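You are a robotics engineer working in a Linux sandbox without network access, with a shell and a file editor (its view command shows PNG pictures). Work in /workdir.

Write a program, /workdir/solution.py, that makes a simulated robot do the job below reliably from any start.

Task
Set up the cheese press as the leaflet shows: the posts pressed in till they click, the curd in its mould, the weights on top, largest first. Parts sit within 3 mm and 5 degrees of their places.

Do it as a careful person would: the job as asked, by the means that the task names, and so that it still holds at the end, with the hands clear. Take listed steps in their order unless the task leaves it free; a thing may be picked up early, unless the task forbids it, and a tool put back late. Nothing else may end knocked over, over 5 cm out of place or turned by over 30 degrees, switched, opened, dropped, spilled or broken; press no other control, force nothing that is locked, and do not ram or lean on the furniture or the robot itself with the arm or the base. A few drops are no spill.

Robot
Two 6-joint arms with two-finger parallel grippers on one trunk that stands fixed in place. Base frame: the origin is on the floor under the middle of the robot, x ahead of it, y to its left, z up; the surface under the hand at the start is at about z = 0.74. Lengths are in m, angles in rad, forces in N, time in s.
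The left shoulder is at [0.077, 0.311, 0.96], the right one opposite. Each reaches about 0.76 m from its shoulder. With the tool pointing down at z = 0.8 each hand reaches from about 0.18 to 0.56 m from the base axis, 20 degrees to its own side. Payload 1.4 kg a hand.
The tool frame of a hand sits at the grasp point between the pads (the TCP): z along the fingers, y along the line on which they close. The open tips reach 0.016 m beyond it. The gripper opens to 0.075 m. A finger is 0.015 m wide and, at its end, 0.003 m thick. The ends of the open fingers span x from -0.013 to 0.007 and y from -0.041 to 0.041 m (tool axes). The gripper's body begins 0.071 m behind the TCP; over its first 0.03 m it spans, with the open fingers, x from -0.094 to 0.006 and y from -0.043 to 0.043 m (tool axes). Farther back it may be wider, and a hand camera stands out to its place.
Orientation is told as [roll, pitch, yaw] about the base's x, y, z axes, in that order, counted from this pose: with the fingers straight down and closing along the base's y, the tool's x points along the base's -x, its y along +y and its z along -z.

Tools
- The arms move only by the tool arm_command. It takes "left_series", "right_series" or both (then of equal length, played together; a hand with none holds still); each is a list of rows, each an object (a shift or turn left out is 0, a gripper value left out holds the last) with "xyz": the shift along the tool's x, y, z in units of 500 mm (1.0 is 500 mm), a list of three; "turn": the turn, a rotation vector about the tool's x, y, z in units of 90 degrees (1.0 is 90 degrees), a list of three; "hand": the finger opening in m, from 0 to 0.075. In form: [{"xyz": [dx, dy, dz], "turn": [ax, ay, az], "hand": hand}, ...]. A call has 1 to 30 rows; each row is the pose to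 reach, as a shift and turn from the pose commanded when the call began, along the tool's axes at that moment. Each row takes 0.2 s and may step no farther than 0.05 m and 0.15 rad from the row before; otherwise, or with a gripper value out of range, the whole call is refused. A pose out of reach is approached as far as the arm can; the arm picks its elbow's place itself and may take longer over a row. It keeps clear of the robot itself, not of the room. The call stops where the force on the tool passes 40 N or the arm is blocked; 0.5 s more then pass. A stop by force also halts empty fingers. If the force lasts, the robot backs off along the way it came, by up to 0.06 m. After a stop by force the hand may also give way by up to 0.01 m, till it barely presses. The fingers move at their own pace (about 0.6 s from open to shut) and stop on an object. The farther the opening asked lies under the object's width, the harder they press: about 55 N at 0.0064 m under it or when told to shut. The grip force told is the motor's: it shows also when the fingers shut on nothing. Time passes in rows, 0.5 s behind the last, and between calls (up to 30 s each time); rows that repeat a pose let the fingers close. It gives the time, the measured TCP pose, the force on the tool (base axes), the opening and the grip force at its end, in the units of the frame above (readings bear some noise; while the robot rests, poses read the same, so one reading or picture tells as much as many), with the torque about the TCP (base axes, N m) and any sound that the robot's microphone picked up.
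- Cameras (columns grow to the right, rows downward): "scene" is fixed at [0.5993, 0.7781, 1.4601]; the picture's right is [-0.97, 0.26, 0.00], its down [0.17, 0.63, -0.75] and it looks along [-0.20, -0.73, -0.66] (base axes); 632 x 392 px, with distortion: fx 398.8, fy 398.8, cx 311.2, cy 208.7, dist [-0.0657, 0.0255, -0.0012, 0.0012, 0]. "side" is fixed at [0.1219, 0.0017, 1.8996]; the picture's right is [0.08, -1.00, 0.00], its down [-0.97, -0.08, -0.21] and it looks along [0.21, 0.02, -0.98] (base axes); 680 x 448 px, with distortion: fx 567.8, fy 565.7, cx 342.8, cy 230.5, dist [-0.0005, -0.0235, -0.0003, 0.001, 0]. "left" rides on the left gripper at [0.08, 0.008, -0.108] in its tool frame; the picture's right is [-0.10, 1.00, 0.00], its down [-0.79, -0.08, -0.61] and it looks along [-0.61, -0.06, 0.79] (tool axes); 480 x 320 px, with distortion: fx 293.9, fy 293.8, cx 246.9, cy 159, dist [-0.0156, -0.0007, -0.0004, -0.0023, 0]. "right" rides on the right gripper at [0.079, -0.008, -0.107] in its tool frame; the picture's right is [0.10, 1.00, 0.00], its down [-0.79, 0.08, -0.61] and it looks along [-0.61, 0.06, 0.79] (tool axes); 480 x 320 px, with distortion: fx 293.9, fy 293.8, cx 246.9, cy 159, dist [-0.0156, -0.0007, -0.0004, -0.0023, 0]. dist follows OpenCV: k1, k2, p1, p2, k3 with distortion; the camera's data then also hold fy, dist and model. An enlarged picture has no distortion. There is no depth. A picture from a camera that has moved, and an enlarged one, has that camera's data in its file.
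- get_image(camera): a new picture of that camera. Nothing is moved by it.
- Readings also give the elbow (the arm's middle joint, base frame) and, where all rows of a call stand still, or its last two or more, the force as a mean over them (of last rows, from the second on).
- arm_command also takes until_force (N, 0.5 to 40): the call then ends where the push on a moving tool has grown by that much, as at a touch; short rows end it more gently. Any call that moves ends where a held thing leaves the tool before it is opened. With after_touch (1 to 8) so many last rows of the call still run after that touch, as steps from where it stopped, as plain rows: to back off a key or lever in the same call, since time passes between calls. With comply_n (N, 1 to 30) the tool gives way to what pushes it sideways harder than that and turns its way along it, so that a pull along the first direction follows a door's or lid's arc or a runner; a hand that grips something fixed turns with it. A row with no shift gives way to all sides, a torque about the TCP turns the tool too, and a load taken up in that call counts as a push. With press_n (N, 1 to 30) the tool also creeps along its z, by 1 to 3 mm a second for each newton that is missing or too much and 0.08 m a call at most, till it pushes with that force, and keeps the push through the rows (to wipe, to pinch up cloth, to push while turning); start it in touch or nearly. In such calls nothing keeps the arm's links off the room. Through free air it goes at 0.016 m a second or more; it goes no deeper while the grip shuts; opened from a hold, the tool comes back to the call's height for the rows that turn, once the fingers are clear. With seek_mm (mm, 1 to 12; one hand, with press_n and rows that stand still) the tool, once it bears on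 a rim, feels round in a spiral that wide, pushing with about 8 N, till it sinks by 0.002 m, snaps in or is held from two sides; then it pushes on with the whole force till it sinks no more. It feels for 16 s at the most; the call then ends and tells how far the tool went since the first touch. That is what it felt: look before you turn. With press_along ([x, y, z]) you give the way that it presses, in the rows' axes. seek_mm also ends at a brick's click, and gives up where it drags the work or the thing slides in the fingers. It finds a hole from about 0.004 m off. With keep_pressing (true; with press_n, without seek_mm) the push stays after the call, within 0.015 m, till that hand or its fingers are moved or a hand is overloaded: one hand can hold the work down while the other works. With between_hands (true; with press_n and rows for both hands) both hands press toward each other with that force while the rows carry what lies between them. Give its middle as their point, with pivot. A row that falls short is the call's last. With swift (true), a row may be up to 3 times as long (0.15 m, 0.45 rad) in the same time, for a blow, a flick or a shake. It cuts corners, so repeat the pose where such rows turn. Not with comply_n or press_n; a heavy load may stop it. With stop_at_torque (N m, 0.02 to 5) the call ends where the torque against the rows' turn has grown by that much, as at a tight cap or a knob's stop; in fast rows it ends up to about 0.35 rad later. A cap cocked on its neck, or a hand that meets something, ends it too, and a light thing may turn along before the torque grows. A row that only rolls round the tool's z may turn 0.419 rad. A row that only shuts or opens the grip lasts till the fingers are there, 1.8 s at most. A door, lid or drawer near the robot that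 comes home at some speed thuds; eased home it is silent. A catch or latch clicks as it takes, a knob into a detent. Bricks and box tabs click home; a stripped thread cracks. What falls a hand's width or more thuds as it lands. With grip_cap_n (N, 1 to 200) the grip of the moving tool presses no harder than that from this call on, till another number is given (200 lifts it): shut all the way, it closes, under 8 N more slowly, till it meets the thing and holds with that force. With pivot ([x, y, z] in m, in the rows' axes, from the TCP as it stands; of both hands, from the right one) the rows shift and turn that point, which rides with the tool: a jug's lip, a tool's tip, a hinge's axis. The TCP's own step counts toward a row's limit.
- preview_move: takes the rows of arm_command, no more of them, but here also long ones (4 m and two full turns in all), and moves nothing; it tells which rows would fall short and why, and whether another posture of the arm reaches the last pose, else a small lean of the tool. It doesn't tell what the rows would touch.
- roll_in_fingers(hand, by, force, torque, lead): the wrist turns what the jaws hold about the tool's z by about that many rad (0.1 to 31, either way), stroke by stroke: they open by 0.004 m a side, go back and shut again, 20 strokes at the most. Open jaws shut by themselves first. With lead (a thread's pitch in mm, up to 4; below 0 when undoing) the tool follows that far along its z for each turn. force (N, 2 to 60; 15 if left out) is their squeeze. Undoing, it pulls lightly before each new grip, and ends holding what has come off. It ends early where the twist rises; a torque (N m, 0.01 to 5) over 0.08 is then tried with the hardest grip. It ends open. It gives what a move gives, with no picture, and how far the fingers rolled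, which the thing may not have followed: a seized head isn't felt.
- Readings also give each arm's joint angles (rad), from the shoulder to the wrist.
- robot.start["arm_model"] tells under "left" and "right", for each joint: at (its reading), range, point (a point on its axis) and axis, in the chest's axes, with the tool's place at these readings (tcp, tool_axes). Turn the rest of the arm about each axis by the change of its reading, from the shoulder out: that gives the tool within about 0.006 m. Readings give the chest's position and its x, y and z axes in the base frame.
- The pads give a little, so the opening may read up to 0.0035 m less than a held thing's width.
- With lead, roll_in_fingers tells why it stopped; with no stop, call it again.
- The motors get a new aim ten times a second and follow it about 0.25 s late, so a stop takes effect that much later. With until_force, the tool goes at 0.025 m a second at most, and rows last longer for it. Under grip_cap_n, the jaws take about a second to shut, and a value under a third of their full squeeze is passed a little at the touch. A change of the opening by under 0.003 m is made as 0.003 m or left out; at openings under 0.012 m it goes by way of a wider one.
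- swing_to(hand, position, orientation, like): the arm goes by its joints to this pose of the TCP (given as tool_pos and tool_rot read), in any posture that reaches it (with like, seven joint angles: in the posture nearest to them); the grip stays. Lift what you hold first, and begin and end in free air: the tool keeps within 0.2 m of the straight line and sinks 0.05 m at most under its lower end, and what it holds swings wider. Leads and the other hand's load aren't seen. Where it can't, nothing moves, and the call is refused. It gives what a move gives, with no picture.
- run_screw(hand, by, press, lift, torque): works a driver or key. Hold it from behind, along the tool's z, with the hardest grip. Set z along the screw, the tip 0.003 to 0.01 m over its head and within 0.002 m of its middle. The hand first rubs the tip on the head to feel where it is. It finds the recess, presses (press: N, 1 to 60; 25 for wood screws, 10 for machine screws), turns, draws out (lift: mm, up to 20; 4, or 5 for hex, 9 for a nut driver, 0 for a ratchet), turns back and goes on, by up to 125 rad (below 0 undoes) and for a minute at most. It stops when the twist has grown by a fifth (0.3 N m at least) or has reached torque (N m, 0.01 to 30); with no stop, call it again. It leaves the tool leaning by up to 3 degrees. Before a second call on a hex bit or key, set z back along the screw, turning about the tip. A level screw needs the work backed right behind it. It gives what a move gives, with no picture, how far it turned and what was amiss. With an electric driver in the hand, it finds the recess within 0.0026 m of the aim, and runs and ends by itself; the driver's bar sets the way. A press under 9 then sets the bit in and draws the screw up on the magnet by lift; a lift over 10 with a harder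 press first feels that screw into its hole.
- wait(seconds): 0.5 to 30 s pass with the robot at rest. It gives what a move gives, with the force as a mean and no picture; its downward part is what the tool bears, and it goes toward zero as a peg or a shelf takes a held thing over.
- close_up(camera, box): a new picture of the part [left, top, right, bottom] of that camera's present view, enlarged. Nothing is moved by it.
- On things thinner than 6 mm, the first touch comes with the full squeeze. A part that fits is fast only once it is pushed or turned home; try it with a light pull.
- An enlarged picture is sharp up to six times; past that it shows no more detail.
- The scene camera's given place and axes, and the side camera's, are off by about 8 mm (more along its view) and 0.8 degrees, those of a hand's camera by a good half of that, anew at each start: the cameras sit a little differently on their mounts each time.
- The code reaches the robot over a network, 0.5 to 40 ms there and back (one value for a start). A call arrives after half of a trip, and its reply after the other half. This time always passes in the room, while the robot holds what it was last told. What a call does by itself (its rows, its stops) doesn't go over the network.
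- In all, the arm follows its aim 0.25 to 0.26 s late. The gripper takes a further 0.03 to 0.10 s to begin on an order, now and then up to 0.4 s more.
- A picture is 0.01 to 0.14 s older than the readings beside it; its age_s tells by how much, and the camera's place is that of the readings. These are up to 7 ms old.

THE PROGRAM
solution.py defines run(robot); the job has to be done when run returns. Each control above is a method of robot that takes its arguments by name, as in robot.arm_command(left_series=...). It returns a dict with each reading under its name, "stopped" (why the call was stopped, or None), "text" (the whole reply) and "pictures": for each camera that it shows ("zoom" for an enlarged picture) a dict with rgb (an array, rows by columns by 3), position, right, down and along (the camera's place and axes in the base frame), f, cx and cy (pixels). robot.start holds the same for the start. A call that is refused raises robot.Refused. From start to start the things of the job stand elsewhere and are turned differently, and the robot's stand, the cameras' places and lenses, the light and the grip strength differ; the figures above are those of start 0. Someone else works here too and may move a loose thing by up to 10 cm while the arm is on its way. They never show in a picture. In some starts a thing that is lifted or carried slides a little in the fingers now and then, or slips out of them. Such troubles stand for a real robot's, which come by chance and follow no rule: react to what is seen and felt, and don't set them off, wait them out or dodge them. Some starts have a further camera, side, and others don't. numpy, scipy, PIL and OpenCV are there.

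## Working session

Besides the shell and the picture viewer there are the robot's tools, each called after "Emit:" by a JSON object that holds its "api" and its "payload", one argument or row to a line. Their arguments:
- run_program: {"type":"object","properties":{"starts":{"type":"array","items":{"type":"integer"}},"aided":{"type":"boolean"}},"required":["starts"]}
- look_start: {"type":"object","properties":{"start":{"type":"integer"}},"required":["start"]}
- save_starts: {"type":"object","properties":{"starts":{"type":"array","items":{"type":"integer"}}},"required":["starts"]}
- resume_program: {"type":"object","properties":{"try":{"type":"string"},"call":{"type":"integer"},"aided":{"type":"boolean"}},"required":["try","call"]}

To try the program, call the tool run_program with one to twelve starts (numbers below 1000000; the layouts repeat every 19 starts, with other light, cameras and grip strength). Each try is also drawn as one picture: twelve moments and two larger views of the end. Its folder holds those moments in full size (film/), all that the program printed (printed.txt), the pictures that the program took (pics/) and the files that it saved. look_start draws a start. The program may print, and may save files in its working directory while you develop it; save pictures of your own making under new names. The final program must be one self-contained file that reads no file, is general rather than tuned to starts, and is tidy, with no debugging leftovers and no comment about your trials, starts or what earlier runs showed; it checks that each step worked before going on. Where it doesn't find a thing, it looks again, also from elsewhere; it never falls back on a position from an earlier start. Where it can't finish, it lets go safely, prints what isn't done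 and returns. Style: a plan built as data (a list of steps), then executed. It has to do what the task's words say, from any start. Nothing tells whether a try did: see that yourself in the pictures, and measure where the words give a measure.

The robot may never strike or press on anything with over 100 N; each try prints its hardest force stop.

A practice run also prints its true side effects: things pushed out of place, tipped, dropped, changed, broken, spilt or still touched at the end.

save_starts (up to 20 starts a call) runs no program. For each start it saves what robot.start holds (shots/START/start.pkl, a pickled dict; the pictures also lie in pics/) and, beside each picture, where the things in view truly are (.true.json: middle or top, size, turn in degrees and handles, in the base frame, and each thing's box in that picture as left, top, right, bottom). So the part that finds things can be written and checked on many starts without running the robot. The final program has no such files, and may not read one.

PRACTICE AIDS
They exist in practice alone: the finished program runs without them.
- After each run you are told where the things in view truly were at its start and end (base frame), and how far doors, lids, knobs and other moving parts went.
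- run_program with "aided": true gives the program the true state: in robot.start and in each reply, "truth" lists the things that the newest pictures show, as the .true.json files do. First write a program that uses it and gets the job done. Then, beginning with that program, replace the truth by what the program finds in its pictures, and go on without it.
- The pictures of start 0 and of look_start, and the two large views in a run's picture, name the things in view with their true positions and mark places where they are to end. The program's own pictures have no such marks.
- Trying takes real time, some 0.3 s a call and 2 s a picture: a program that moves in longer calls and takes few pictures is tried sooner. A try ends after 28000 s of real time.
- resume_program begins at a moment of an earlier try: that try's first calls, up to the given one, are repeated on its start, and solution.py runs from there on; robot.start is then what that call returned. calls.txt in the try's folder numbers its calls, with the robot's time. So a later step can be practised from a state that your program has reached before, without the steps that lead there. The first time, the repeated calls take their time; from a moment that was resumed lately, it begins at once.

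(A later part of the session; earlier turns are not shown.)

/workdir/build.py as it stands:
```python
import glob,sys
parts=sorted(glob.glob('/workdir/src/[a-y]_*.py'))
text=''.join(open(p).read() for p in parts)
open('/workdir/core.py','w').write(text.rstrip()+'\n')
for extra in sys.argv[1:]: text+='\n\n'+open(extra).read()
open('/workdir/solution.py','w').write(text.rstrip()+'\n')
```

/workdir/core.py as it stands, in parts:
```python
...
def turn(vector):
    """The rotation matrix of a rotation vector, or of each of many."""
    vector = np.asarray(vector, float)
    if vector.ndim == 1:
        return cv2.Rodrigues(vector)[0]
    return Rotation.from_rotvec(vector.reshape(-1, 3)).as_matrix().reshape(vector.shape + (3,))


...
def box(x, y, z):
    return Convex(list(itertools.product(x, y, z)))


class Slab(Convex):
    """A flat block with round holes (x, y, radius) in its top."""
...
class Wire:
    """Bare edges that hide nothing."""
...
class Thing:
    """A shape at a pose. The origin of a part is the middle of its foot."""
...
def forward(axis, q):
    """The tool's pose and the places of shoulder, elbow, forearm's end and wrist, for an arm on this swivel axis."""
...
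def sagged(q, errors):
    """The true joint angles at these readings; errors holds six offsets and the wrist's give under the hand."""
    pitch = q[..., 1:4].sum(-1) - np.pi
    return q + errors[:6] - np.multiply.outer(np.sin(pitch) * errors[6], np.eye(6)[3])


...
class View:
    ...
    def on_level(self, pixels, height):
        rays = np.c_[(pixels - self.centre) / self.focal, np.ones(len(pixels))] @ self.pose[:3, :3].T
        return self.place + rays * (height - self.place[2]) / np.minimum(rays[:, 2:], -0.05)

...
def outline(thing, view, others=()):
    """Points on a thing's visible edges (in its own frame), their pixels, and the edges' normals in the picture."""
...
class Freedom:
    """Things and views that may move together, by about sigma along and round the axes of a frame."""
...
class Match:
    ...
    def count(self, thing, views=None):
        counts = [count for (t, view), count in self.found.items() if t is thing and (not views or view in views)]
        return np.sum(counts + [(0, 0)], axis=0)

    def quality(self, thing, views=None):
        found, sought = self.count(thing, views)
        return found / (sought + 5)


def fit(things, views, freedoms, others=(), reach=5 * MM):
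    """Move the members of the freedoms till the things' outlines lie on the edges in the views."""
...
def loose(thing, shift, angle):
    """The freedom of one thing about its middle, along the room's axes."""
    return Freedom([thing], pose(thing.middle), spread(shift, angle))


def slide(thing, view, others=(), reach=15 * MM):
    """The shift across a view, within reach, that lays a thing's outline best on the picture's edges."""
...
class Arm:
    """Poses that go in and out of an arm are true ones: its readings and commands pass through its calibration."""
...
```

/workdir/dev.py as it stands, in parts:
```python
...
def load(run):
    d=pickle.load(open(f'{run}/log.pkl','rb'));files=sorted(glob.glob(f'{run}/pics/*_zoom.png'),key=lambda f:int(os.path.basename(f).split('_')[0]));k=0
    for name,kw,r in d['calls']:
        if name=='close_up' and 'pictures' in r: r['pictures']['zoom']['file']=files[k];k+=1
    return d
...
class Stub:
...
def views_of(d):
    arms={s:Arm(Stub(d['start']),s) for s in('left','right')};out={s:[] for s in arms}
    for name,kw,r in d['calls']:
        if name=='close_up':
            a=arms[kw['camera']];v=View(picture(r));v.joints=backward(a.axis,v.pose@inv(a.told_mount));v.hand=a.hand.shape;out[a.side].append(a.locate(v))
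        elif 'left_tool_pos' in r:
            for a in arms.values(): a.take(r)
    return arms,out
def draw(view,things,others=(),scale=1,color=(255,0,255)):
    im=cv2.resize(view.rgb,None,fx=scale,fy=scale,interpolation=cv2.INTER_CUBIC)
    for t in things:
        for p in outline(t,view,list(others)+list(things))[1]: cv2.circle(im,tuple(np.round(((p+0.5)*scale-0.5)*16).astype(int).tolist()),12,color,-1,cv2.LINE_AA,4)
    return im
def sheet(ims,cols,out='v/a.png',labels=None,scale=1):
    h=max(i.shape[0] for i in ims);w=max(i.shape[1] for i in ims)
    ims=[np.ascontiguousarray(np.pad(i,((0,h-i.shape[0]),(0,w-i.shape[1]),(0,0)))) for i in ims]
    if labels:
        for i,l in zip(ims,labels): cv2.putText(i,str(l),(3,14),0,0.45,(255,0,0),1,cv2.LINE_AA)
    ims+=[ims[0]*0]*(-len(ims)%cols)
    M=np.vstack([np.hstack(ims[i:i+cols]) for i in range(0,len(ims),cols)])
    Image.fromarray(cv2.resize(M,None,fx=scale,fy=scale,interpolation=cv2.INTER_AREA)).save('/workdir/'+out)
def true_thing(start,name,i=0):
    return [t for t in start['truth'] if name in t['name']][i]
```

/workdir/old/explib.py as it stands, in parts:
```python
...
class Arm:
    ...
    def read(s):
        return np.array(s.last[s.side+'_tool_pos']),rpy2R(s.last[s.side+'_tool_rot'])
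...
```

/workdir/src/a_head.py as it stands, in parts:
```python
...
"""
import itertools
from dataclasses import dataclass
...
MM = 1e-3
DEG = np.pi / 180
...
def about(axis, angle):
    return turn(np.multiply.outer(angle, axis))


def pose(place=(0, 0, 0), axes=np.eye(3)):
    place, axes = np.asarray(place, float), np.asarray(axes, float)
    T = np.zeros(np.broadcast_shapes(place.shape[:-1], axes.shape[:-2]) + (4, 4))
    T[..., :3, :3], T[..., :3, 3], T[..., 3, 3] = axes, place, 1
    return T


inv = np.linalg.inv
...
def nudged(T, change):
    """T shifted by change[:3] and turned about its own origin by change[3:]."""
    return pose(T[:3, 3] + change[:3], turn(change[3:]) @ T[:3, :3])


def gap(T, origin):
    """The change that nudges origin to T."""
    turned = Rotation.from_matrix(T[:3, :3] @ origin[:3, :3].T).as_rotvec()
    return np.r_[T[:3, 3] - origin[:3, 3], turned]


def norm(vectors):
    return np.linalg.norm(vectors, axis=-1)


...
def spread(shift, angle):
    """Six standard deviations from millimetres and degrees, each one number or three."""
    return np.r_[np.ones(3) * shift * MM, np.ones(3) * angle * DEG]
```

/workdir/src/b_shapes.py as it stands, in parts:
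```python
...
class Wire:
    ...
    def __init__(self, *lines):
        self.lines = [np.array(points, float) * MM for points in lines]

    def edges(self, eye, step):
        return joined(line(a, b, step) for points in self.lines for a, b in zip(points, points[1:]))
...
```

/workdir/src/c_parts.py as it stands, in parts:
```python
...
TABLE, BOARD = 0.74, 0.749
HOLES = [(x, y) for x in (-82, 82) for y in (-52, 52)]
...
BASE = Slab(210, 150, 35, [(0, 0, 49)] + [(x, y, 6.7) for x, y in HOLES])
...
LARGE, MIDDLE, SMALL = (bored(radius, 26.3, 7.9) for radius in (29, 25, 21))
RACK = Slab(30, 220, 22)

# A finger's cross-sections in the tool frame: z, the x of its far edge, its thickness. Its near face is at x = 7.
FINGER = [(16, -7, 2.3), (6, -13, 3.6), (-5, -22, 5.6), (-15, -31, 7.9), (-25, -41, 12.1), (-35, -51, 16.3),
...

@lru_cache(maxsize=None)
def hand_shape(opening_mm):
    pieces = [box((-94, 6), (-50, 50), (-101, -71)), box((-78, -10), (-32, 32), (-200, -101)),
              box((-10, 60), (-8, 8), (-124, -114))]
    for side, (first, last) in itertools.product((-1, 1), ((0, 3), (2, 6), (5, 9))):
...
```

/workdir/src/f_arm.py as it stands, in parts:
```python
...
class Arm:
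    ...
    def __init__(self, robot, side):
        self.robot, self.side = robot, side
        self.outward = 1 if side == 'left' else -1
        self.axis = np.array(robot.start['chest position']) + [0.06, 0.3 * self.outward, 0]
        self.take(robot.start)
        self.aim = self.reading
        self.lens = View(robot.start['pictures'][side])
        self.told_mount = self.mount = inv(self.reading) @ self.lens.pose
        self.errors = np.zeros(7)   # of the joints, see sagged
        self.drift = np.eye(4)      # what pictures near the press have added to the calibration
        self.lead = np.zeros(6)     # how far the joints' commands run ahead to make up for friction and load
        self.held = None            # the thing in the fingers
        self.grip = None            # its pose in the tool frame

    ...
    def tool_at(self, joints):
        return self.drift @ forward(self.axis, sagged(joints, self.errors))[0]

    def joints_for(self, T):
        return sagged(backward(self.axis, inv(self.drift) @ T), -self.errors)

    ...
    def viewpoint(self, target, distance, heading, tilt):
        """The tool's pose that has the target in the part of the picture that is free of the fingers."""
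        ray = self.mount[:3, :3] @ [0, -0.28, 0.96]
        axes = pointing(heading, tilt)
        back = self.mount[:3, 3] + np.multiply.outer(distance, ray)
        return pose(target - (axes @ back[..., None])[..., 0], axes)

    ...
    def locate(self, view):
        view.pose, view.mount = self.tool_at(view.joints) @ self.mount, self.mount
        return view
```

View /workdir/v/a.png

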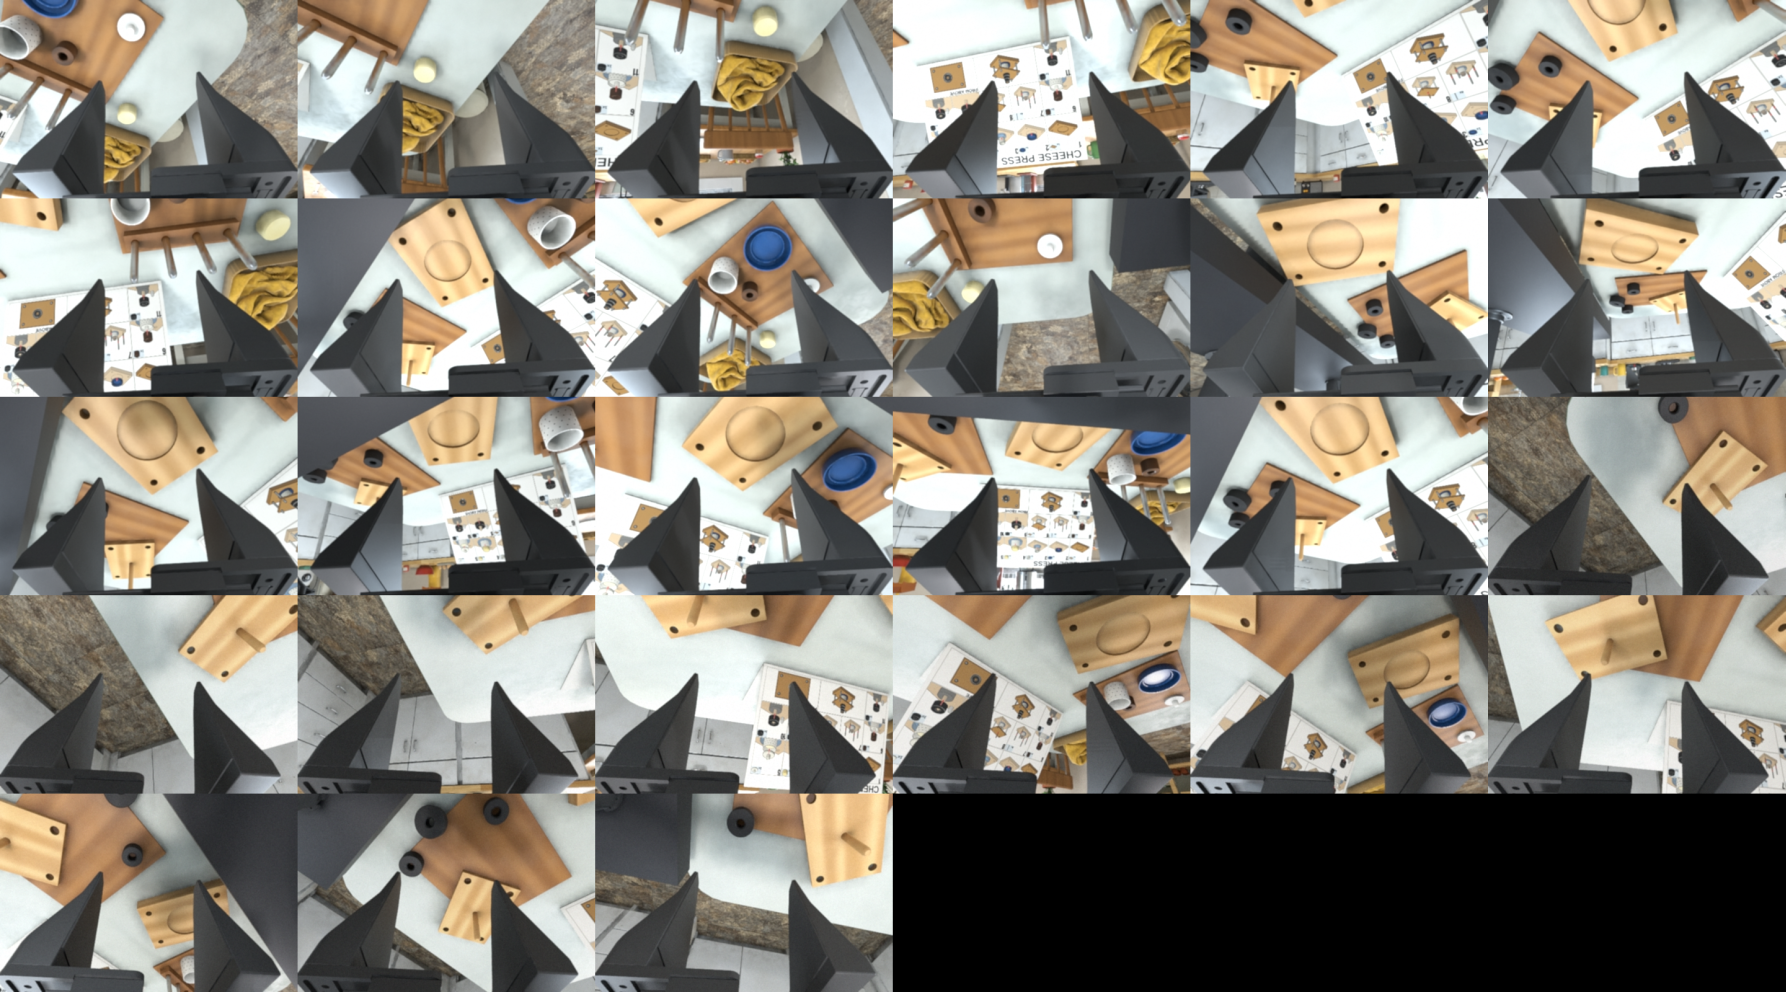

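```bash
cd /workdir && sed -i 's/\[0, -0.28, 0.96\]/[0, -0.21, 0.978]/' src/f_arm.py && cat > src/g_find.py <<'E'
# ---------------------------------------------------------------- finding things

def peaks(image, apart, count, least):
    """The pixels (column, row) of an image's highest local maxima."""
    rows, columns = np.nonzero((image >= cv2.dilate(image, np.ones((apart, apart)))) & (image > least))
    return np.c_[columns, rows][np.argsort(-image[rows, columns])[:count]]


def holes_in_wood(view):
    """The pixels of small dark spots in light wood."""
    tones = cv2.GaussianBlur(view.tones, (0, 0), 1.2)
    width = int(view.focal / 26) * 2 + 1
    around = cv2.morphologyEx(tones, cv2.MORPH_CLOSE, cv2.getStructuringElement(cv2.MORPH_ELLIPSE, (width, width)))
    wooden = around[..., 0] > 1.05 * around[..., 2]
    depth = cv2.GaussianBlur(1 - tones[..., 1] / around[..., 1], (0, 0), width / 10)
    return peaks(depth * wooden, width, 25, 0.1).astype(float)


def hole_patterns(view, height, level):
    """Rough poses of a slab of this height whose top, at this level, would have three or four of its holes on spots."""
    spots = view.on_level(holes_in_wood(view), level)[:, :2] @ [1, 1j]
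    holes = np.array(HOLES) @ [1, 1j] * MM
    found = {}
    for first, second in itertools.permutations(spots, 2):
        stretch = (second - first) / (holes[1] - holes[0])
        if not 0.8 < abs(stretch) < 1.25:
            continue
        misses = np.abs(first + (holes - holes[0])[:, None] * stretch - spots)
        hit = misses.min(1) < 0.03
        if hit.sum() >= 3:
            chosen = misses.argmin(1)[hit]
            spin, middle = np.polyfit(holes[hit], spots[chosen], 1)
            T = pose([middle.real, middle.imag, level - height], about(Z, np.angle(spin)))
            found[frozenset(chosen)] = np.minimum(misses.min(1), 0.02).sum(), T
    return [T for _, T in sorted(found.values(), key=lambda entry: entry[0])]


E
cat > src/h_calibrate.py <<'E'
# ---------------------------------------------------------------- calibration

ARM_DOUBT = np.r_[np.array([0.8, 0.8, 0.8, 3, 3, 3, 0.5]) * DEG, spread(4, 0.4)]


@dataclass
class Sighting:
    """Where a camera was seen to be: in the base's frame, or in the tool's frame if there are no joint angles."""
    arm: Arm
    joints: np.ndarray
    camera: np.ndarray
    whitening: np.ndarray


def whitening(information, slop):
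    return np.linalg.cholesky(inv(4 * inv(information) + np.diag(slop ** 2))).T


def sight_base(arm, view, expected):
    """Measure a camera's pose against the base, which is looked for as expected and then by its holes."""
    guesses = hole_patterns(view, BASE.height, TABLE + BASE.height)[:5]
    if expected is not None:
        guesses = [expected] + [T if T[:3, 0] @ expected[:3, 0] > 0 else T @ pose(axes=about(Z, np.pi)) for T in guesses]
    for guess, reach in itertools.product(guesses, (6 * MM, 14 * MM)):
        base = Thing(BASE, guess)
        base.pose = pose(slide(base, view, reach=2 * reach)) @ base.pose
        fit([base], [view], [loose(base, 15, 3)], [PLATFORM], reach)
        match = fit([base], [view], [Freedom([view], view.pose, spread(30, 5))], [PLATFORM], 1.5 * MM)
        camera = inv(base.pose) @ view.pose
        arm.locate(view)
        if match.quality(base) > 0.72 and match.count(base)[0] > 70:
            return Sighting(arm, view.joints, camera, whitening(match.information, spread(0.8, 0.12)))
    return None


def sight_fingers(arm, views):
    """Measure a camera's pose against its own open fingers, in a blend of views that blurs all else."""
    view = copy.copy(views[0])
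    view.tones, view.pose, view.hand = np.mean([view.tones for view in views], axis=0), arm.mount, None
    fingers = Thing(OPEN_FINGERS, np.eye(4))
    view.pose = pose(-slide(fingers, view, reach=8 * MM)) @ view.pose
    match = fit([fingers], [view], [Freedom([view], view.pose, spread(10, 0.5))], reach=2 * MM)
    if match.quality(fingers) < 0.6:
        return None
    return Sighting(arm, None, view.pose, whitening(match.information, spread(0.3, 0.05)))


def calibrate(arms, sightings):
    """Set the arms' joint errors and camera mounts so that they agree with the sightings; give the base's pose."""
    def adopt(values):
        for arm, own in zip(arms, values[3:].reshape(len(arms), -1)):
            arm.errors, arm.mount = own[:7], nudged(arm.told_mount, own[7:])
        return pose([*values[:2], TABLE], about(Z, values[2]))

    def misses(values):
        base, cameras = adopt(values), []
        for arm in arms:
            joints = np.reshape([s.joints for s in sightings if s.arm is arm and s.joints is not None], (-1, 6))
            tools = iter(inv(base) @ arm.tool_at(joints) if len(joints) else ())
            cameras += [(s, arm.mount if s.joints is None else next(tools) @ arm.mount) for s in sightings if s.arm is arm]
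        offs = np.array([inv(s.camera) @ camera for s, camera in cameras])
        offs = np.c_[offs[:, :3, 3], Rotation.from_matrix(offs[:, :3, :3]).as_rotvec()]
        seen = np.array([s.whitening @ off for (s, _), off in zip(cameras, offs)])
        return np.r_[(seen / (1 + (norm(seen)[:, None] / 6) ** 2) ** 0.25).ravel(), values[3:] / doubts[3:]]

    first = sightings[0]
    base = first.arm.tool_at(first.joints) @ first.arm.mount @ inv(first.camera)
    doubts = np.r_[0.01, 0.01, 0.03, np.tile(ARM_DOUBT, len(arms))]
    start = np.concatenate([[*base[:2, 3], np.arctan2(base[1, 0], base[0, 0])]]
                           + [np.r_[arm.errors, gap(arm.mount, arm.told_mount)] for arm in arms])
    return adopt(least_squares(misses, start, x_scale=doubts, ftol=1e-4, max_nfev=30).x)


E
sed -i 's/^import itertools/import copy\nimport itertools/' src/a_head.py
python - <<'E'
p='/workdir/src/c_parts.py';s=open(p).read()
s=s.replace("""RACK = Slab(30, 220, 22)
""","""RACK = Slab(30, 220, 22)
PLATFORM = Thing(box((-100, 170), (-435, 435), (790, 855)), np.eye(4))
""")
s=s.replace("""

@lru_cache(maxsize=None)
def hand_shape""","""
# The edges of the open fingers that their own camera sees against the room.
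OPEN_FINGERS = Wire(*(line for side in (-1, 1) for line in (
    [(7, side * (37.5 + out), z) for z, out in ((12, 2.3), (4, 3.9), (-5, 5.6), (-15, 7.9), (-25, 12.1), (-35, 16.3))],
    [(x, side * 37.5, z) for x, z in ((-3, 12), (-8, 8), (-15, 0), (-21, -10), (-27, -20))])))


@lru_cache(maxsize=None)
def hand_shape""")
open(p,'w').write(s)
E
python build.py; cat > tcal.py <<'E'
from dev import *
import time,sys
out={}
for run in sorted(glob.glob('runs/00[67]_*')):
    d=load(run);arms,V=views_of(d);t=time.time()
    S=[];base=None;msg=''
    for side,a in arms.items():
        for v in V[side][10:]+V[side][:10]:
            a.locate(v)
            if base is not None and len(outline(Thing(BASE,base),v,[PLATFORM])[0])<60: msg+=' ';continue
            s=sight_base(a,v,base);msg+='+' if s else '-'
            if s: S.append(s);base=calibrate(list(arms.values()),S)
        msg+='|'
    b=true_thing(d['start'],'base');e=(base[:2,3]-b['centre'][:2])*1e3;ey=(np.degrees(np.arctan2(base[1,0],base[0,0]))-b['yaw']+90)%180-90
    print(run[-2:],msg,'base err',e,round(ey,1),'t %.1f'%(time.time()-t))
    out[run]=([(s.arm.side,s.joints,s.camera,s.whitening) for s in S],{k:(a.errors,a.mount,a.told_mount) for k,a in arms.items()},base)
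pickle.dump(out,open('cal.pkl','wb'))
P=np.array([np.r_[e/DEG,gap(m,t)*([1e3]*3+[57.3]*3)] for o in out.values() for e,m,t in o[1].values()])
print(P.mean(0));print(P.std(0));print(np.abs(P).max(0))
E
python tcal.py
```

```text
20 +++++++     + +  |++++++++    ++ +  | base err [-3.41 -7.98] -3.0 t 2.6
21 -+++++   ++++++ |+++++++   ++++++ | base err [  0.72 -11.38] -1.7 t 3.1
22 ++++++    ++ +  |+++++++    +++++ | base err [-0.71  3.72] 0.5 t 2.5
23 +++++++   -+++++ |++++++++    ++ +  | base err [-3.74  1.  ] 0.5 t 3.0
24 --++++++   ++++++ |++++++   +++-+  | base err [18.98  3.92] 0.2 t 3.9
25 ++++++   ++++++ |++++++   ++++-+ | base err [4.64 2.65] 0.6 t 2.9
27 ++++++++   ++++++ |+++++++   -+++++ | base err [-10.04   3.13] -0.1 t 3.4
28 +++++++     + ++ |++++++++    ++ +  | base err [1.9  1.67] -0.3 t 2.3
29 ++++++++   ++++++ |++++++   +++++  | base err [ 3.62 -1.75] 0.6 t 2.8
30 ++++++   ++++++ |++++++   ++++++ | base err [-13.45   1.09] -0.1 t 2.7
31 ++++++++   +++++  |++++++++   +++++  | base err [-11.94   8.93] 0.9 t 3.0
34 +++++++   ++++++ |++++++   -++ +  | base err [-9.49 13.07] 1.1 t 2.9
35 +++++++     +-++ |++++++    ++ +  | base err [-6.79  3.63] -0.3 t 2.2
36 ++++++    ++ +  |+++++++     ++++ | base err [9.54 8.7 ] 1.4 t 2.3
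37 ++++++   ++++++ |++++++   ++++++ | base err [-5.19  9.39] 1.5 t 2.6
[ 0.11  0.16  0.16 -0.01  0.41 -0.19  0.22  2.18  0.26 -1.26  0.01 -0.24 -0.  ]
[1.31 0.32 0.39 2.04 1.74 2.38 0.15 4.07 2.06 3.75 0.24 0.23 0.06]
[3.42 0.91 0.97 3.84 3.5  5.22 0.58 9.85 4.01 7.8  0.51 0.72 0.12]
```

```bash
cd /workdir && cat > tcal2.py <<'E'
from dev import *
out=pickle.load(open('cal.pkl','rb'))
for mode in ('tight','loose'):
  P=[];RES=[];SD=[]
  for run,(S,A,base) in out.items():
    st=pickle.load(open(run+'/log.pkl','rb'))['start'];b=true_thing(st,'base')
    yaw=np.arctan2(base[1,0],base[0,0]);yaw+=np.radians((b['yaw']-np.degrees(yaw)+90)%180-90)
    B=pose([*b['centre'][:2],TABLE],about(Z,yaw))
    for side in A:
        a=Arm(Stub(st),side);s=[x for x in S if x[0]==side];q=np.array([x[1] for x in s])
        sd=np.r_[np.array([3,3,3,3,3,3,0.5])*DEG,spread(4,0.4)] if mode=='loose' else ARM_DOUBT
        def res(x,raw=False):
            C=inv(B@pose(axes=about(Z,x[13])))@forward(a.axis,sagged(q,x[:7]))[0]@nudged(a.told_mount,x[7:13])
            o=np.array([inv(k[2])@c for k,c in zip(s,C)]);o=np.c_[o[:,:3,3],Rotation.from_matrix(o[:,:3,:3]).as_rotvec()]
            w=np.array([k[3]@e for k,e in zip(s,o)])
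            if raw: return o,w
            return np.r_[w.ravel(),x[:13]/sd,x[13]/0.005]
        r=least_squares(res,np.zeros(14),x_scale=np.r_[sd,0.005]);x=r.x;o,w=res(x,True)
        SD.append(np.sqrt(np.diag(inv(r.jac.T@r.jac)))[:13]*([57.3]*7+[1e3]*3+[57.3]*3))
        P.append(x[:13]*([57.3]*7+[1e3]*3+[57.3]*3));RES.append(w)
        if mode=='loose': print(run[-2:],side[0],P[-1],'chi %.2f max %.1f'%(np.sqrt((w**2).mean()),norm(w).max()))
  print(mode,'mean',np.mean(P,0),'\nstd',np.std(P,0),'\npost sd',np.mean(SD,0),'\nchi',np.sqrt((np.vstack(RES)**2).mean(0)))
E
python tcal2.py
```

```text
tight mean [-0.12  0.3  -0.03 -0.03  0.39 -0.14  0.32  1.68  0.16 -1.38  0.   -0.19 -0.  ] 
std [0.95 0.61 0.71 1.8  1.73 2.58 0.67 6.06 2.24 4.25 0.26 0.52 0.06] 
post sd [0.15 0.26 0.41 0.34 0.13 0.44 0.28 0.97 1.45 1.7  0.18 0.17 0.39] 
chi [1.57 1.01 0.86 0.63 0.48 0.81]
20 l [-2.03 -0.78  1.12 -3.07  2.33  2.55 -0.32  0.37 -0.43 -1.36 -0.45 -0.24 -0.04] chi 0.65 max 2.5
20 r [-3.12  1.98 -0.12  3.14  1.38  3.48  1.37 -1.39  1.79 -0.23  0.21  0.12 -0.1 ] chi 1.38 max 4.6
21 l [-0.53 -0.26  0.66 -2.27 -0.4  -0.56 -0.49 14.09 -3.5  -7.12 -0.02 -1.16  0.11] chi 0.89 max 3.1
21 r [ -0.28   0.59  -0.74   1.8   -0.6    0.8    0.58 -11.18   0.18   7.34  -0.33   0.13  -0.  ] chi 0.81 max 3.3
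22 l [-0.2   0.88 -0.18  0.47  2.25 -3.02  0.61 -4.88  1.73  1.27 -0.22 -0.28  0.01] chi 0.59 max 2.0
22 r [-0.05 -0.53  0.78 -1.41  0.54  0.91  0.17 10.18 -0.54 -3.26 -0.07 -0.45 -0.02] chi 0.63 max 2.3
23 l [ 0.83  0.55  0.18  0.19 -1.23 -0.8   0.51  2.2   0.22  3.63 -0.2   0.1   0.01] chi 0.85 max 3.8
23 r [ 0.12  0.29  0.04  0.51 -1.76 -1.4   0.4   4.24  2.18 -1.95 -0.06 -0.3  -0.03] chi 0.56 max 2.1
24 l [-1.16 -0.77  1.05 -3.34  0.54  0.31 -0.86  8.11  0.72 -2.87  0.52 -1.2  -0.01] chi 1.35 max 4.2
24 r [ 0.77 -0.1   0.21 -2.84  0.84 -5.88 -1.24 13.93  0.83 -9.51  0.22 -0.88  0.07] chi 1.36 max 5.5
25 l [ 0.48  0.13  0.15 -0.56 -0.99  0.51  0.02  1.72  0.3   2.96 -0.27 -0.64 -0.01] chi 0.56 max 1.9
25 r [ 0.55  0.11 -0.2  -1.61  0.03  2.19 -0.24  2.37  3.2   3.74 -0.28 -0.67 -0.11] chi 0.68 max 2.5
27 l [-0.57  0.66 -0.74  1.19  2.41 -5.14  1.12 -0.57  0.83 -2.85 -0.56  0.4   0.07] chi 1.21 max 5.9
27 r [-0.51  0.85 -0.91  1.82 -1.2  -1.74  0.94  6.08 -4.33 -6.85 -0.13  0.46  0.11] chi 0.87 max 4.5
28 l [-0.08 -0.26  0.45 -0.71  0.36  0.51  0.12  6.49 -1.88 -5.19  0.11 -0.22  0.04] chi 0.63 max 2.0
28 r [-1.09  0.12  0.94 -0.27  1.56 -4.94 -0.12  3.14  1.62 -3.95  0.15 -0.41  0.05] chi 0.73 max 2.4
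29 l [ 0.07 -0.49  1.18 -1.41  0.46  4.55 -0.3   2.66 -2.11 -0.58  0.33 -0.43 -0.03] chi 0.73 max 2.7
29 r [ 1.87  0.18 -0.22 -1.56 -3.5   1.19 -0.09  1.63  3.76 -1.49  0.42 -0.57 -0.1 ] chi 0.51 max 1.8
30 l [ 0.51  1.05 -1.21  2.64  1.36 -1.42  1.17 -2.9   0.71  4.19 -0.01  0.33  0.01] chi 1.11 max 5.0
30 r [-1.28  0.77 -0.8   1.57  1.04  5.11  1.   -8.    1.49 -2.76 -0.17  0.34 -0.11] chi 1.07 max 5.2
31 l [ 0.37  1.58 -1.65  3.06  3.1  -3.09  1.62  1.86  0.71 -4.8   0.14  0.65  0.04] chi 1.67 max 8.7
31 r [-0.24 -0.1   0.26  0.03 -0.71 -1.51  0.33  3.43 -1.05 -6.12  0.08 -0.14  0.04] chi 0.69 max 3.0
34 l [-0.33  1.3  -2.18  2.91  3.15  1.26  1.52 -6.28 -4.17  0.48 -0.36  0.32  0.06] chi 1.50 max 6.0
34 r [ 0.95  0.17  0.   -0.79 -2.25  2.36  0.14  7.31 -2.85 -3.44 -0.01  0.13  0.01] chi 0.42 max 2.0
35 l [-0.61  0.54 -1.22  1.57  3.46  1.59  0.63 -2.11 -3.26  6.95  0.29  0.04  0.04] chi 0.79 max 3.2
35 r [-0.33  1.02  0.44  0.61 -1.46 -1.3   0.39 -1.54 -1.45  3.19  0.21 -0.55  0.06] chi 0.72 max 2.3
36 l [-0.18  0.41  0.03 -0.01  2.01 -0.45  0.55  2.7   3.06 -3.17 -0.01  0.29 -0.05] chi 0.45 max 1.8
36 r [ 1.64 -1.67  2.84 -4.46 -1.93 -0.88 -0.94  1.86  3.02 -8.15  0.21 -1.09 -0.05] chi 1.22 max 4.1
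37 l [ 0.14  1.17 -1.47  2.49  1.77  0.32  1.06 -8.43  2.75  4.33  0.08  0.33 -0.08] chi 0.97 max 4.3
37 r [ 0.44  0.42 -0.69  0.07 -0.7   0.48  0.08  4.48  1.09 -5.12  0.2  -0.47 -0.04] chi 0.64 max 2.1
loose mean [-0.13  0.33 -0.07 -0.01  0.39 -0.13  0.32  1.72  0.15 -1.42  0.   -0.2  -0.  ] 
std [0.98 0.75 1.   1.99 1.74 2.58 0.71 5.9  2.22 4.38 0.26 0.5  0.06] 
post sd [0.16 0.29 0.49 0.4  0.14 0.44 0.29 1.01 1.45 1.78 0.18 0.17 0.39] 
chi [1.56 1.04 0.85 0.64 0.48 0.76]
```

```bash
cd /workdir && cat > tcal2.py <<'E'
from dev import *
import core
out=pickle.load(open('cal.pkl','rb'))
names='j1 j2 j3 j4 j5 j6 sag mx my mz rx ry rz | sx sy sz tx ty | L1 L2 L3 tool | f'
for mode in ('none','sxy','sxyz','sxyz+tilt','tilt','links','sxyz+links'):
  P=[];RES=[];SD=[];tot=0
  for run,(S,A,base) in out.items():
    st=pickle.load(open(run+'/log.pkl','rb'))['start'];b=true_thing(st,'base')
    yaw=np.arctan2(base[1,0],base[0,0]);yaw+=np.radians((b['yaw']-np.degrees(yaw)+90)%180-90)
    B=pose([*b['centre'][:2],TABLE],about(Z,yaw))
    for side in A:
        a=Arm(Stub(st),side);s=[x for x in S if x[0]==side];q=np.array([x[1] for x in s])
        e=1e-6
        sd=np.r_[np.array([2,2,2,3,3,3,0.5])*DEG,spread(4,0.4),[0.01 if 'sxy' in mode else e]*2,0.01 if 'sxyz' in mode else e,[0.02 if 'tilt' in mode else e]*2,[0.005 if 'links' in mode else e]*3,0.005]
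        def res(x):
            core.UPPER_ARM,core.FOREARM,core.WRIST_LINK=0.264+x[18],0.25224+x[19],0.074+x[20]
            D=pose(a.axis+x[13:16],turn([x[16],x[17],0]))
            C=inv(B@pose(axes=about(Z,x[-1])))@D@forward(np.zeros(3),sagged(q,x[:7]))[0]@nudged(a.told_mount,x[7:13])
            core.UPPER_ARM,core.FOREARM,core.WRIST_LINK=0.264,0.25224,0.074
            o=np.array([inv(k[2])@c for k,c in zip(s,C)]);o=np.c_[o[:,:3,3],Rotation.from_matrix(o[:,:3,:3]).as_rotvec()]
            w=np.array([k[3]@e for k,e in zip(s,o)])
            return np.r_[w.ravel(),x/sd]
        r=least_squares(res,np.zeros(22),x_scale=sd);x=r.x;w=r.fun[:-22].reshape(-1,6);tot+=r.cost*2
        U=np.array([57.3]*7+[1e3]*3+[57.3]*3+[1e3]*3+[57.3]*2+[1e3]*3)
        SD.append(np.sqrt(np.diag(inv(r.jac.T@r.jac)))[:21]*U)
        P.append(x[:21]*U);RES.append(w)
        if mode=='sxyz+tilt' and len(P)<13: print(run[-2:],side[0],P[-1][:18].round(1),'chi %.2f'%(np.sqrt((w**2).mean())))
  print(mode,round(tot),'chi',np.sqrt((np.vstack(RES)**2).mean(0)),'\n  std',np.std(P,0).round(1))
  if mode.startswith('sxyz'): print('  mean',np.mean(P,0).round(1),'\n  post',np.mean(SD,0).round(1))
E
python tcal2.py
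```

```text
none 2237 chi [1.56 1.04 0.85 0.64 0.48 0.76] 
  std [1.  0.7 1.  2.  1.7 2.6 0.7 5.9 2.2 4.4 0.3 0.5 0.1 0.  0.  0.  0.  0.  0.  0.  0. ]
sxy 915 chi [0.75 0.67 0.49 0.55 0.44 0.59] 
  std [0.4 0.4 0.6 2.  1.8 2.4 0.1 4.1 2.1 3.7 0.2 0.2 0.1 9.9 3.5 0.  0.  0.  0.  0.  0. ]
sxyz 893 chi [0.73 0.63 0.49 0.56 0.44 0.59] 
  std [0.4 0.4 0.9 1.9 1.8 2.4 0.1 4.1 2.1 3.4 0.2 0.2 0.1 9.8 3.5 2.9 0.  0.  0.  0.  0. ]
  mean [-0.   0.2  0.6 -0.5  0.4 -0.2  0.2  2.4  0.2 -0.8  0.  -0.3 -0.   1.6 -1.4  2.7 -0.  -0.  -0.  -0.  -0. ] 
  post [0.4 0.3 0.8 0.8 0.1 0.5 0.3 1.3 1.5 2.2 0.2 0.2 0.4 2.3 2.3 4.8 0.  0.  0.  0.  0. ]
20 l [ -0.6   0.1   0.4  -3.2   2.2   1.7  -0.1  -0.7   1.7  -0.1  -0.   -0.1  -0.1 -10.3  -4.1   0.8   0.3  -0.6] chi 0.33
20 r [-1.   0.8  2.1  2.7  2.   2.3  0.3  3.4  0.7  1.  -0.2 -0.2 -0.1 19.2  1.6  4.6 -0.9 -1.3] chi 0.43
21 l [  0.2   0.8  -0.3  -2.6  -0.7  -0.9   0.3   7.9  -3.3  -4.4  -0.   -0.4   0.1 -13.3   0.9  -0.7   0.2  -1.1] chi 0.32
21 r [ 0.2  0.4  0.6  1.4 -0.6  0.5  0.  -8.2  0.1  7.  -0.5 -0.2  0.   6.3  1.2  2.  -0.3 -0.6] chi 0.47
22 l [-0.3  0.4  0.2  0.8  1.9 -2.6  0.2 -2.8  2.   0.6  0.1 -0.4 -0.   4.2 -2.7 -1.1  0.6 -0.7] chi 0.36
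22 r [-0.2  0.4  1.  -2.   0.7  0.9  0.1  8.6 -0.9 -3.1 -0.2 -0.1 -0.  -3.7  0.3  0.8 -0.3 -1.2] chi 0.29
23 l [ 0.4  0.7  1.  -0.2 -1.5 -0.5  0.1  2.9  0.8  3.1 -0.   0.1 -0.   3.1  0.1 -0.   0.4 -1.1] chi 0.37
23 r [ 0.2  0.4  1.  -0.4 -1.4 -1.6  0.3  4.7  1.6 -1.  -0.3 -0.2 -0.   0.7  0.1  4.7 -0.4 -0.7] chi 0.36
24 l [ -0.1   0.4  -0.5  -3.8   0.5  -0.1   0.3   1.3  -1.4   0.5   0.3  -0.3   0.  -17.8   0.7  -0.4  -0.3  -0.4] chi 0.40
24 r [ -0.1   0.6  -1.1  -3.9   1.   -5.5   0.2   3.5  -0.2  -6.9  -0.3   0.    0.1 -19.8  -6.    0.5  -0.9  -0.4] chi 0.43
25 l [ 0.7  0.7 -0.1 -0.7 -1.2  0.5  0.1 -0.4  0.4  2.3 -0.2 -0.4 -0.  -3.8 -0.3 -2.6  0.3 -0.9] chi 0.32
25 r [-0.2  0.5 -0.7 -1.7  0.2  2.5 -0.  -1.7  2.8  2.8 -0.4 -0.3 -0.1 -8.8  3.3 -4.2 -0.2 -0.6] chi 0.38
sxyz+tilt 489 chi [0.54 0.45 0.33 0.28 0.33 0.25] 
  std [0.4 0.3 0.7 1.9 1.7 2.5 0.1 4.  2.  3.3 0.2 0.2 0.1 9.7 3.7 2.4 0.4 0.3 0.  0.  0. ]
  mean [-0.1  0.5  0.5 -0.4  0.4 -0.2  0.2  1.8  0.1 -1.1 -0.  -0.1  0.  -0.1 -1.2  1.1 -0.1 -0.8 -0.  -0.  -0. ] 
  post [0.4 0.6 0.8 0.8 0.2 0.5 0.3 1.4 1.5 2.2 0.2 0.2 0.4 2.5 2.4 4.9 0.4 0.4 0.  0.  0. ]
tilt 1406 chi [0.89 0.78 0.85 0.4  0.41 0.63] 
  std [0.9 1.8 0.5 1.5 1.7 2.5 0.5 5.9 2.1 3.9 0.3 0.6 0.1 0.  0.  0.  0.8 1.1 0.  0.  0. ]
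links 1664 chi [1.43 0.74 0.6  0.62 0.47 0.57] 
  std [1.  0.4 0.5 2.1 1.8 2.6 0.2 4.6 2.3 5.8 0.2 0.3 0.1 0.  0.  0.  0.  0.  2.2 5.4 3.3]
sxyz+links 795 chi [0.61 0.59 0.45 0.53 0.44 0.57] 
  std [ 0.5  0.3  0.7  1.9  1.8  2.4  0.1  4.2  2.2  3.   0.2  0.2  0.1 10.   3.8  2.   0.   0.   0.8  1.4  0.9]
  mean [-0.   0.3  0.6 -0.7  0.4 -0.2  0.1  2.1  0.2 -1.8 -0.  -0.2 -0.   2.8 -1.3  1.5 -0.  -0.  -1.2 -2.3 -1.8] 
  post [0.4 0.4 0.9 0.9 0.1 0.5 0.4 1.3 1.5 2.6 0.2 0.2 0.4 2.7 2.5 5.4 0.  0.  1.7 2.1 3.5]
```

```bash
cd /workdir && python - <<'E'
p='/workdir/src/f_arm.py';s=open(p).read()
s=s.replace("""        self.drift = np.eye(4) ""","""        self.stand = np.eye(4)      # from where the arm is said to stand to where it does
        self.drift = np.eye(4) """)
s=s.replace("return self.drift @ forward(self.axis, sagged(joints, self.errors))[0]","return self.drift @ self.stand @ forward(self.axis, sagged(joints, self.errors))[0]")
s=s.replace("inv(self.drift) @ T), -self.errors)","inv(self.drift @ self.stand) @ T), -self.errors)")
open(p,'w').write(s)
p='/workdir/src/h_calibrate.py';s=open(p).read()
s=s.replace("ARM_DOUBT = np.r_[np.array([0.8, 0.8, 0.8, 3, 3, 3, 0.5]) * DEG, spread(4, 0.4)]",
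"""# How far off an arm's joints, its camera's mount and its stand are likely to be.
ARM_DOUBT = np.r_[np.array([0.3, 0.7, 0.8, 2.5, 2.5, 2.5, 0.3]) * DEG, spread(3.5, 0.35),
                  spread((10, 5, 3), (0.6, 0.9, 0.4))]""")
s=s.replace("""            arm.errors, arm.mount = own[:7], nudged(arm.told_mount, own[7:])
""","""            arm.errors, arm.mount = own[:7], nudged(arm.told_mount, own[7:13])
            arm.stand = nudged(pose(arm.axis), own[13:]) @ pose(-arm.axis)
""")
s=s.replace("[np.r_[arm.errors, gap(arm.mount, arm.told_mount)] for arm in arms])","[np.r_[arm.errors, gap(arm.mount, arm.told_mount),\n                                    gap(arm.stand @ pose(arm.axis), pose(arm.axis))] for arm in arms])")
s=s.replace("spread(0.8, 0.12)","spread(0.6, 0.08)")
open(p,'w').write(s)
E
python build.py; cat > tcal.py <<'E'
from dev import *
import time,sys
out={};D=[];ims=[];MEAN={'left':[],'right':[]}
for run in sorted(glob.glob('runs/00[67]_*')):
    d=load(run);arms,V=views_of(d);t=time.time()
    S=[];base=None;msg=''
    for side,a in arms.items():
        for v in V[side][10:]+V[side][:10]:
            a.locate(v)
            if base is not None and len(outline(Thing(BASE,base),v,[PLATFORM])[0])<60: continue
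            s=sight_base(a,v,base)
            if s: S.append(s);base=calibrate(list(arms.values()),S)
    for side,a in arms.items():
        f=sight_fingers(a,V[side]);m0=a.mount
        if f: 
            g=gap(inv(f.camera),inv(m0))*([1e3]*3+[57.3]*3);D.append(g);msg+=str(g)
            v=copy.copy(V[side][0]);v.rgb=np.mean([x.rgb for x in V[side]],0).astype(np.uint8);v.hand=None;v.pose=f.camera
            ims.append(draw(v,[Thing(OPEN_FINGERS,np.eye(4))],scale=2)[200:500,160:800])
        else: msg+=' nofingers'
    b=true_thing(d['start'],'base');e=(base[:2,3]-b['centre'][:2])*1e3;ey=(np.degrees(np.arctan2(base[1,0],base[0,0]))-b['yaw']+90)%180-90
    print(run[-2:],len(S),'base err',e.round(),round(ey,1),'t %.1f'%(time.time()-t),msg)
    out[run]=([(s.arm.side,s.joints,s.camera,s.whitening) for s in S],{k:(a.errors,a.mount,a.stand) for k,a in arms.items()},base)
pickle.dump(out,open('cal.pkl','wb'))
print(np.mean(D,0),np.std(D,0));sheet(ims[:6],2)
E
python tcal.py
```

```text
Traceback (most recent call last):
  File "/workdir/tcal.py", line 14, in <module>
    f=sight_fingers(a,V[side]);m0=a.mount
  File "/workdir/core.py", line 783, in sight_fingers
    view.pose = pose(-slide(fingers, view, reach=8 * MM)) @ view.pose
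                      ~~~~~^^^^^^^^^^^^^^^^^^^^^^^^^^^^^
  File "/workdir/core.py", line 553, in slide
    points, pixels, normals = outline(thing, view, others)
                              ~~~~~~~^^^^^^^^^^^^^^^^^^^^^
  File "/workdir/core.py", line 453, in outline
    points, tangents = thing.shape.edges(eye, 6 / view.scale(thing.middle))
                                                             ^^^^^^^^^^^^
  File "/workdir/core.py", line 283, in middle
    return apply(self.pose, self.shape.middle)
                            ^^^^^^^^^^^^^^^^^
AttributeError: 'Wire' object has no attribute 'middle'
```

View /workdir/v/a.png

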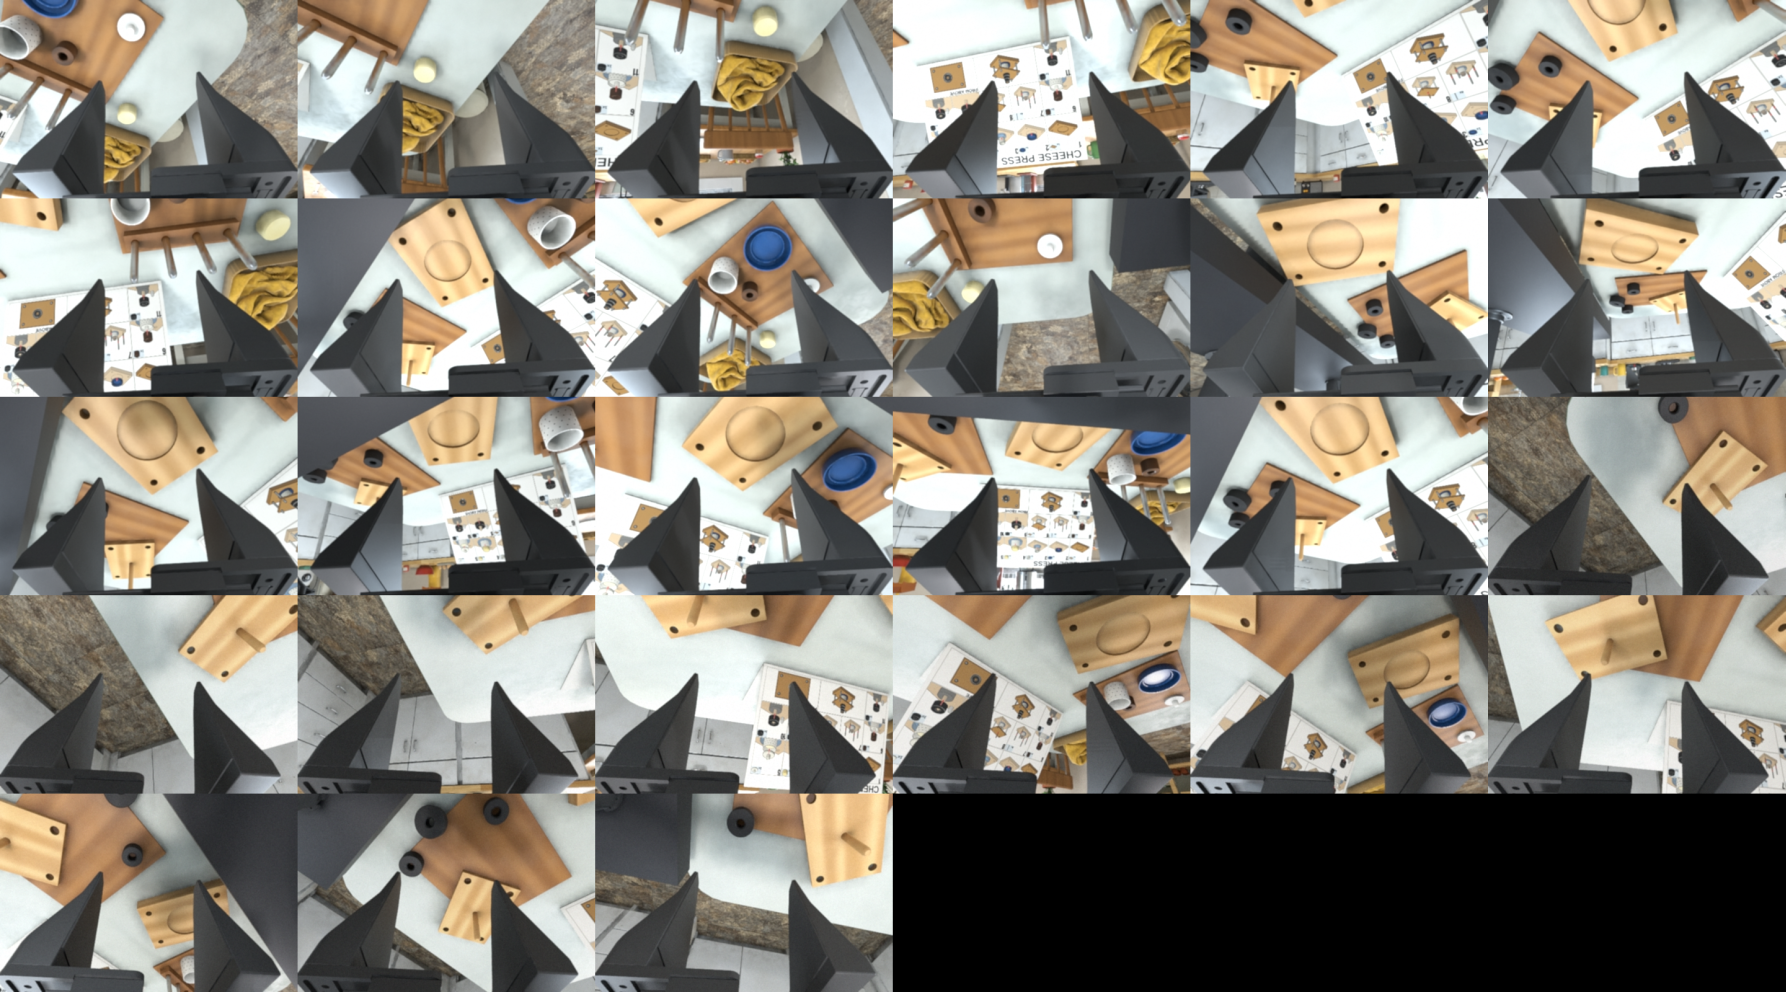

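```bash
cd /workdir && python - <<'E'
p='/workdir/src/b_shapes.py';s=open(p).read()
s=s.replace("""        self.lines = [np.array(points, float) * MM for points in lines]
""","""        self.lines = [np.array(points, float) * MM for points in lines]
        self.middle = np.vstack(self.lines).mean(0)
""")
open(p,'w').write(s)
E
python build.py; python tcal.py
```

```text
20 20 base err [-6.  3.] 0.4 t 3.0 [ 0.37 -0.35 -0.56  0.14  0.01 -0.1 ][-1.5   0.51 -0.12  0.23  0.01  0.11]
21 24 base err [ 3. -3.] -0.4 t 3.5 [ 1.4  -1.08  0.8   0.39 -0.01 -0.07][ 0.29 -0.81  1.95  0.39 -0.04 -0.1 ]
22 21 base err [0. 3.] 0.3 t 2.9 [-1.33  0.74 -0.33  0.34  0.09  0.18][ 0.13 -0.16 -0.09  0.31 -0.06 -0.01]
23 23 base err [-2. -1.] -0.2 t 3.4 [ 0.79 -0.42 -0.5   0.47 -0.03 -0.13][ 0.37  0.44  1.72  0.25 -0.06  0.01]
24 22 base err [19.  3.] 0.1 t 4.5 [ 0.7  -1.78 -0.63  0.26  0.02  0.  ][ 0.77 -0.69  2.15  0.23 -0.15 -0.29]
25 23 base err [ 6. -3.] -0.2 t 3.5 [ 0.11  0.02 -0.8   0.33 -0.07 -0.26][-0.48 -1.3  -0.61  0.49 -0.09 -0.2 ]
27 26 base err [-7.  4.] 0.1 t 4.2 [ 0.97 -0.87  0.27  0.25 -0.06 -0.21][-1.15 -1.55  1.35  0.24 -0.03  0.11]
28 21 base err [1. 4.] 0.3 t 3.0 [-1.2  -1.31  1.01  0.31  0.05  0.05][ 0.28 -0.81  0.23  0.2  -0.03 -0.05]
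29 25 base err [ 8. -7.] -0.1 t 3.4 [ 1.17 -0.68 -0.23  0.29 -0.06 -0.15][-2.01  0.53  0.08  0.3  -0.02 -0.08]
30 24 base err [-11.   3.] 0.2 t 3.5 [ 0.12 -0.91  0.82  0.44  0.04  0.04][ 1.69 -2.31 -0.17  0.08  0.01  0.06]
31 26 base err [-8.  5.] -0.0 t 3.8 [-0.32 -0.23  0.46  0.29 -0.05 -0.15][-0.45 -2.18  0.41  0.28  0.01  0.11]
34 22 base err [-4.  4.] -0.3 t 3.7 [ 0.22 -1.08 -0.58  0.34 -0.06 -0.12][ 1.98  1.19  1.26  0.38 -0.2  -0.26]
35 19 base err [-6.  4.] -0.1 t 2.7 [ 0.84 -0.33 -0.07  0.37  0.07  0.18][-0.04  2.46  0.31  0.42 -0.    0.13]
36 20 base err [8. 1.] 0.0 t 2.7 [-1.01  0.35 -0.9   0.12  0.05 -0.05][ 0.41 -0.47  1.76  0.46  0.02  0.04]
37 24 base err [-3.  2.] 0.6 t 3.1 [ 0.43 -1.6  -0.51  0.31  0.09  0.2 ][-0.73 -0.85  1.57  0.24 -0.05 -0.1 ]
[ 0.09 -0.52  0.34  0.3  -0.02 -0.04] [0.95 1.   0.89 0.1  0.06 0.14]
```

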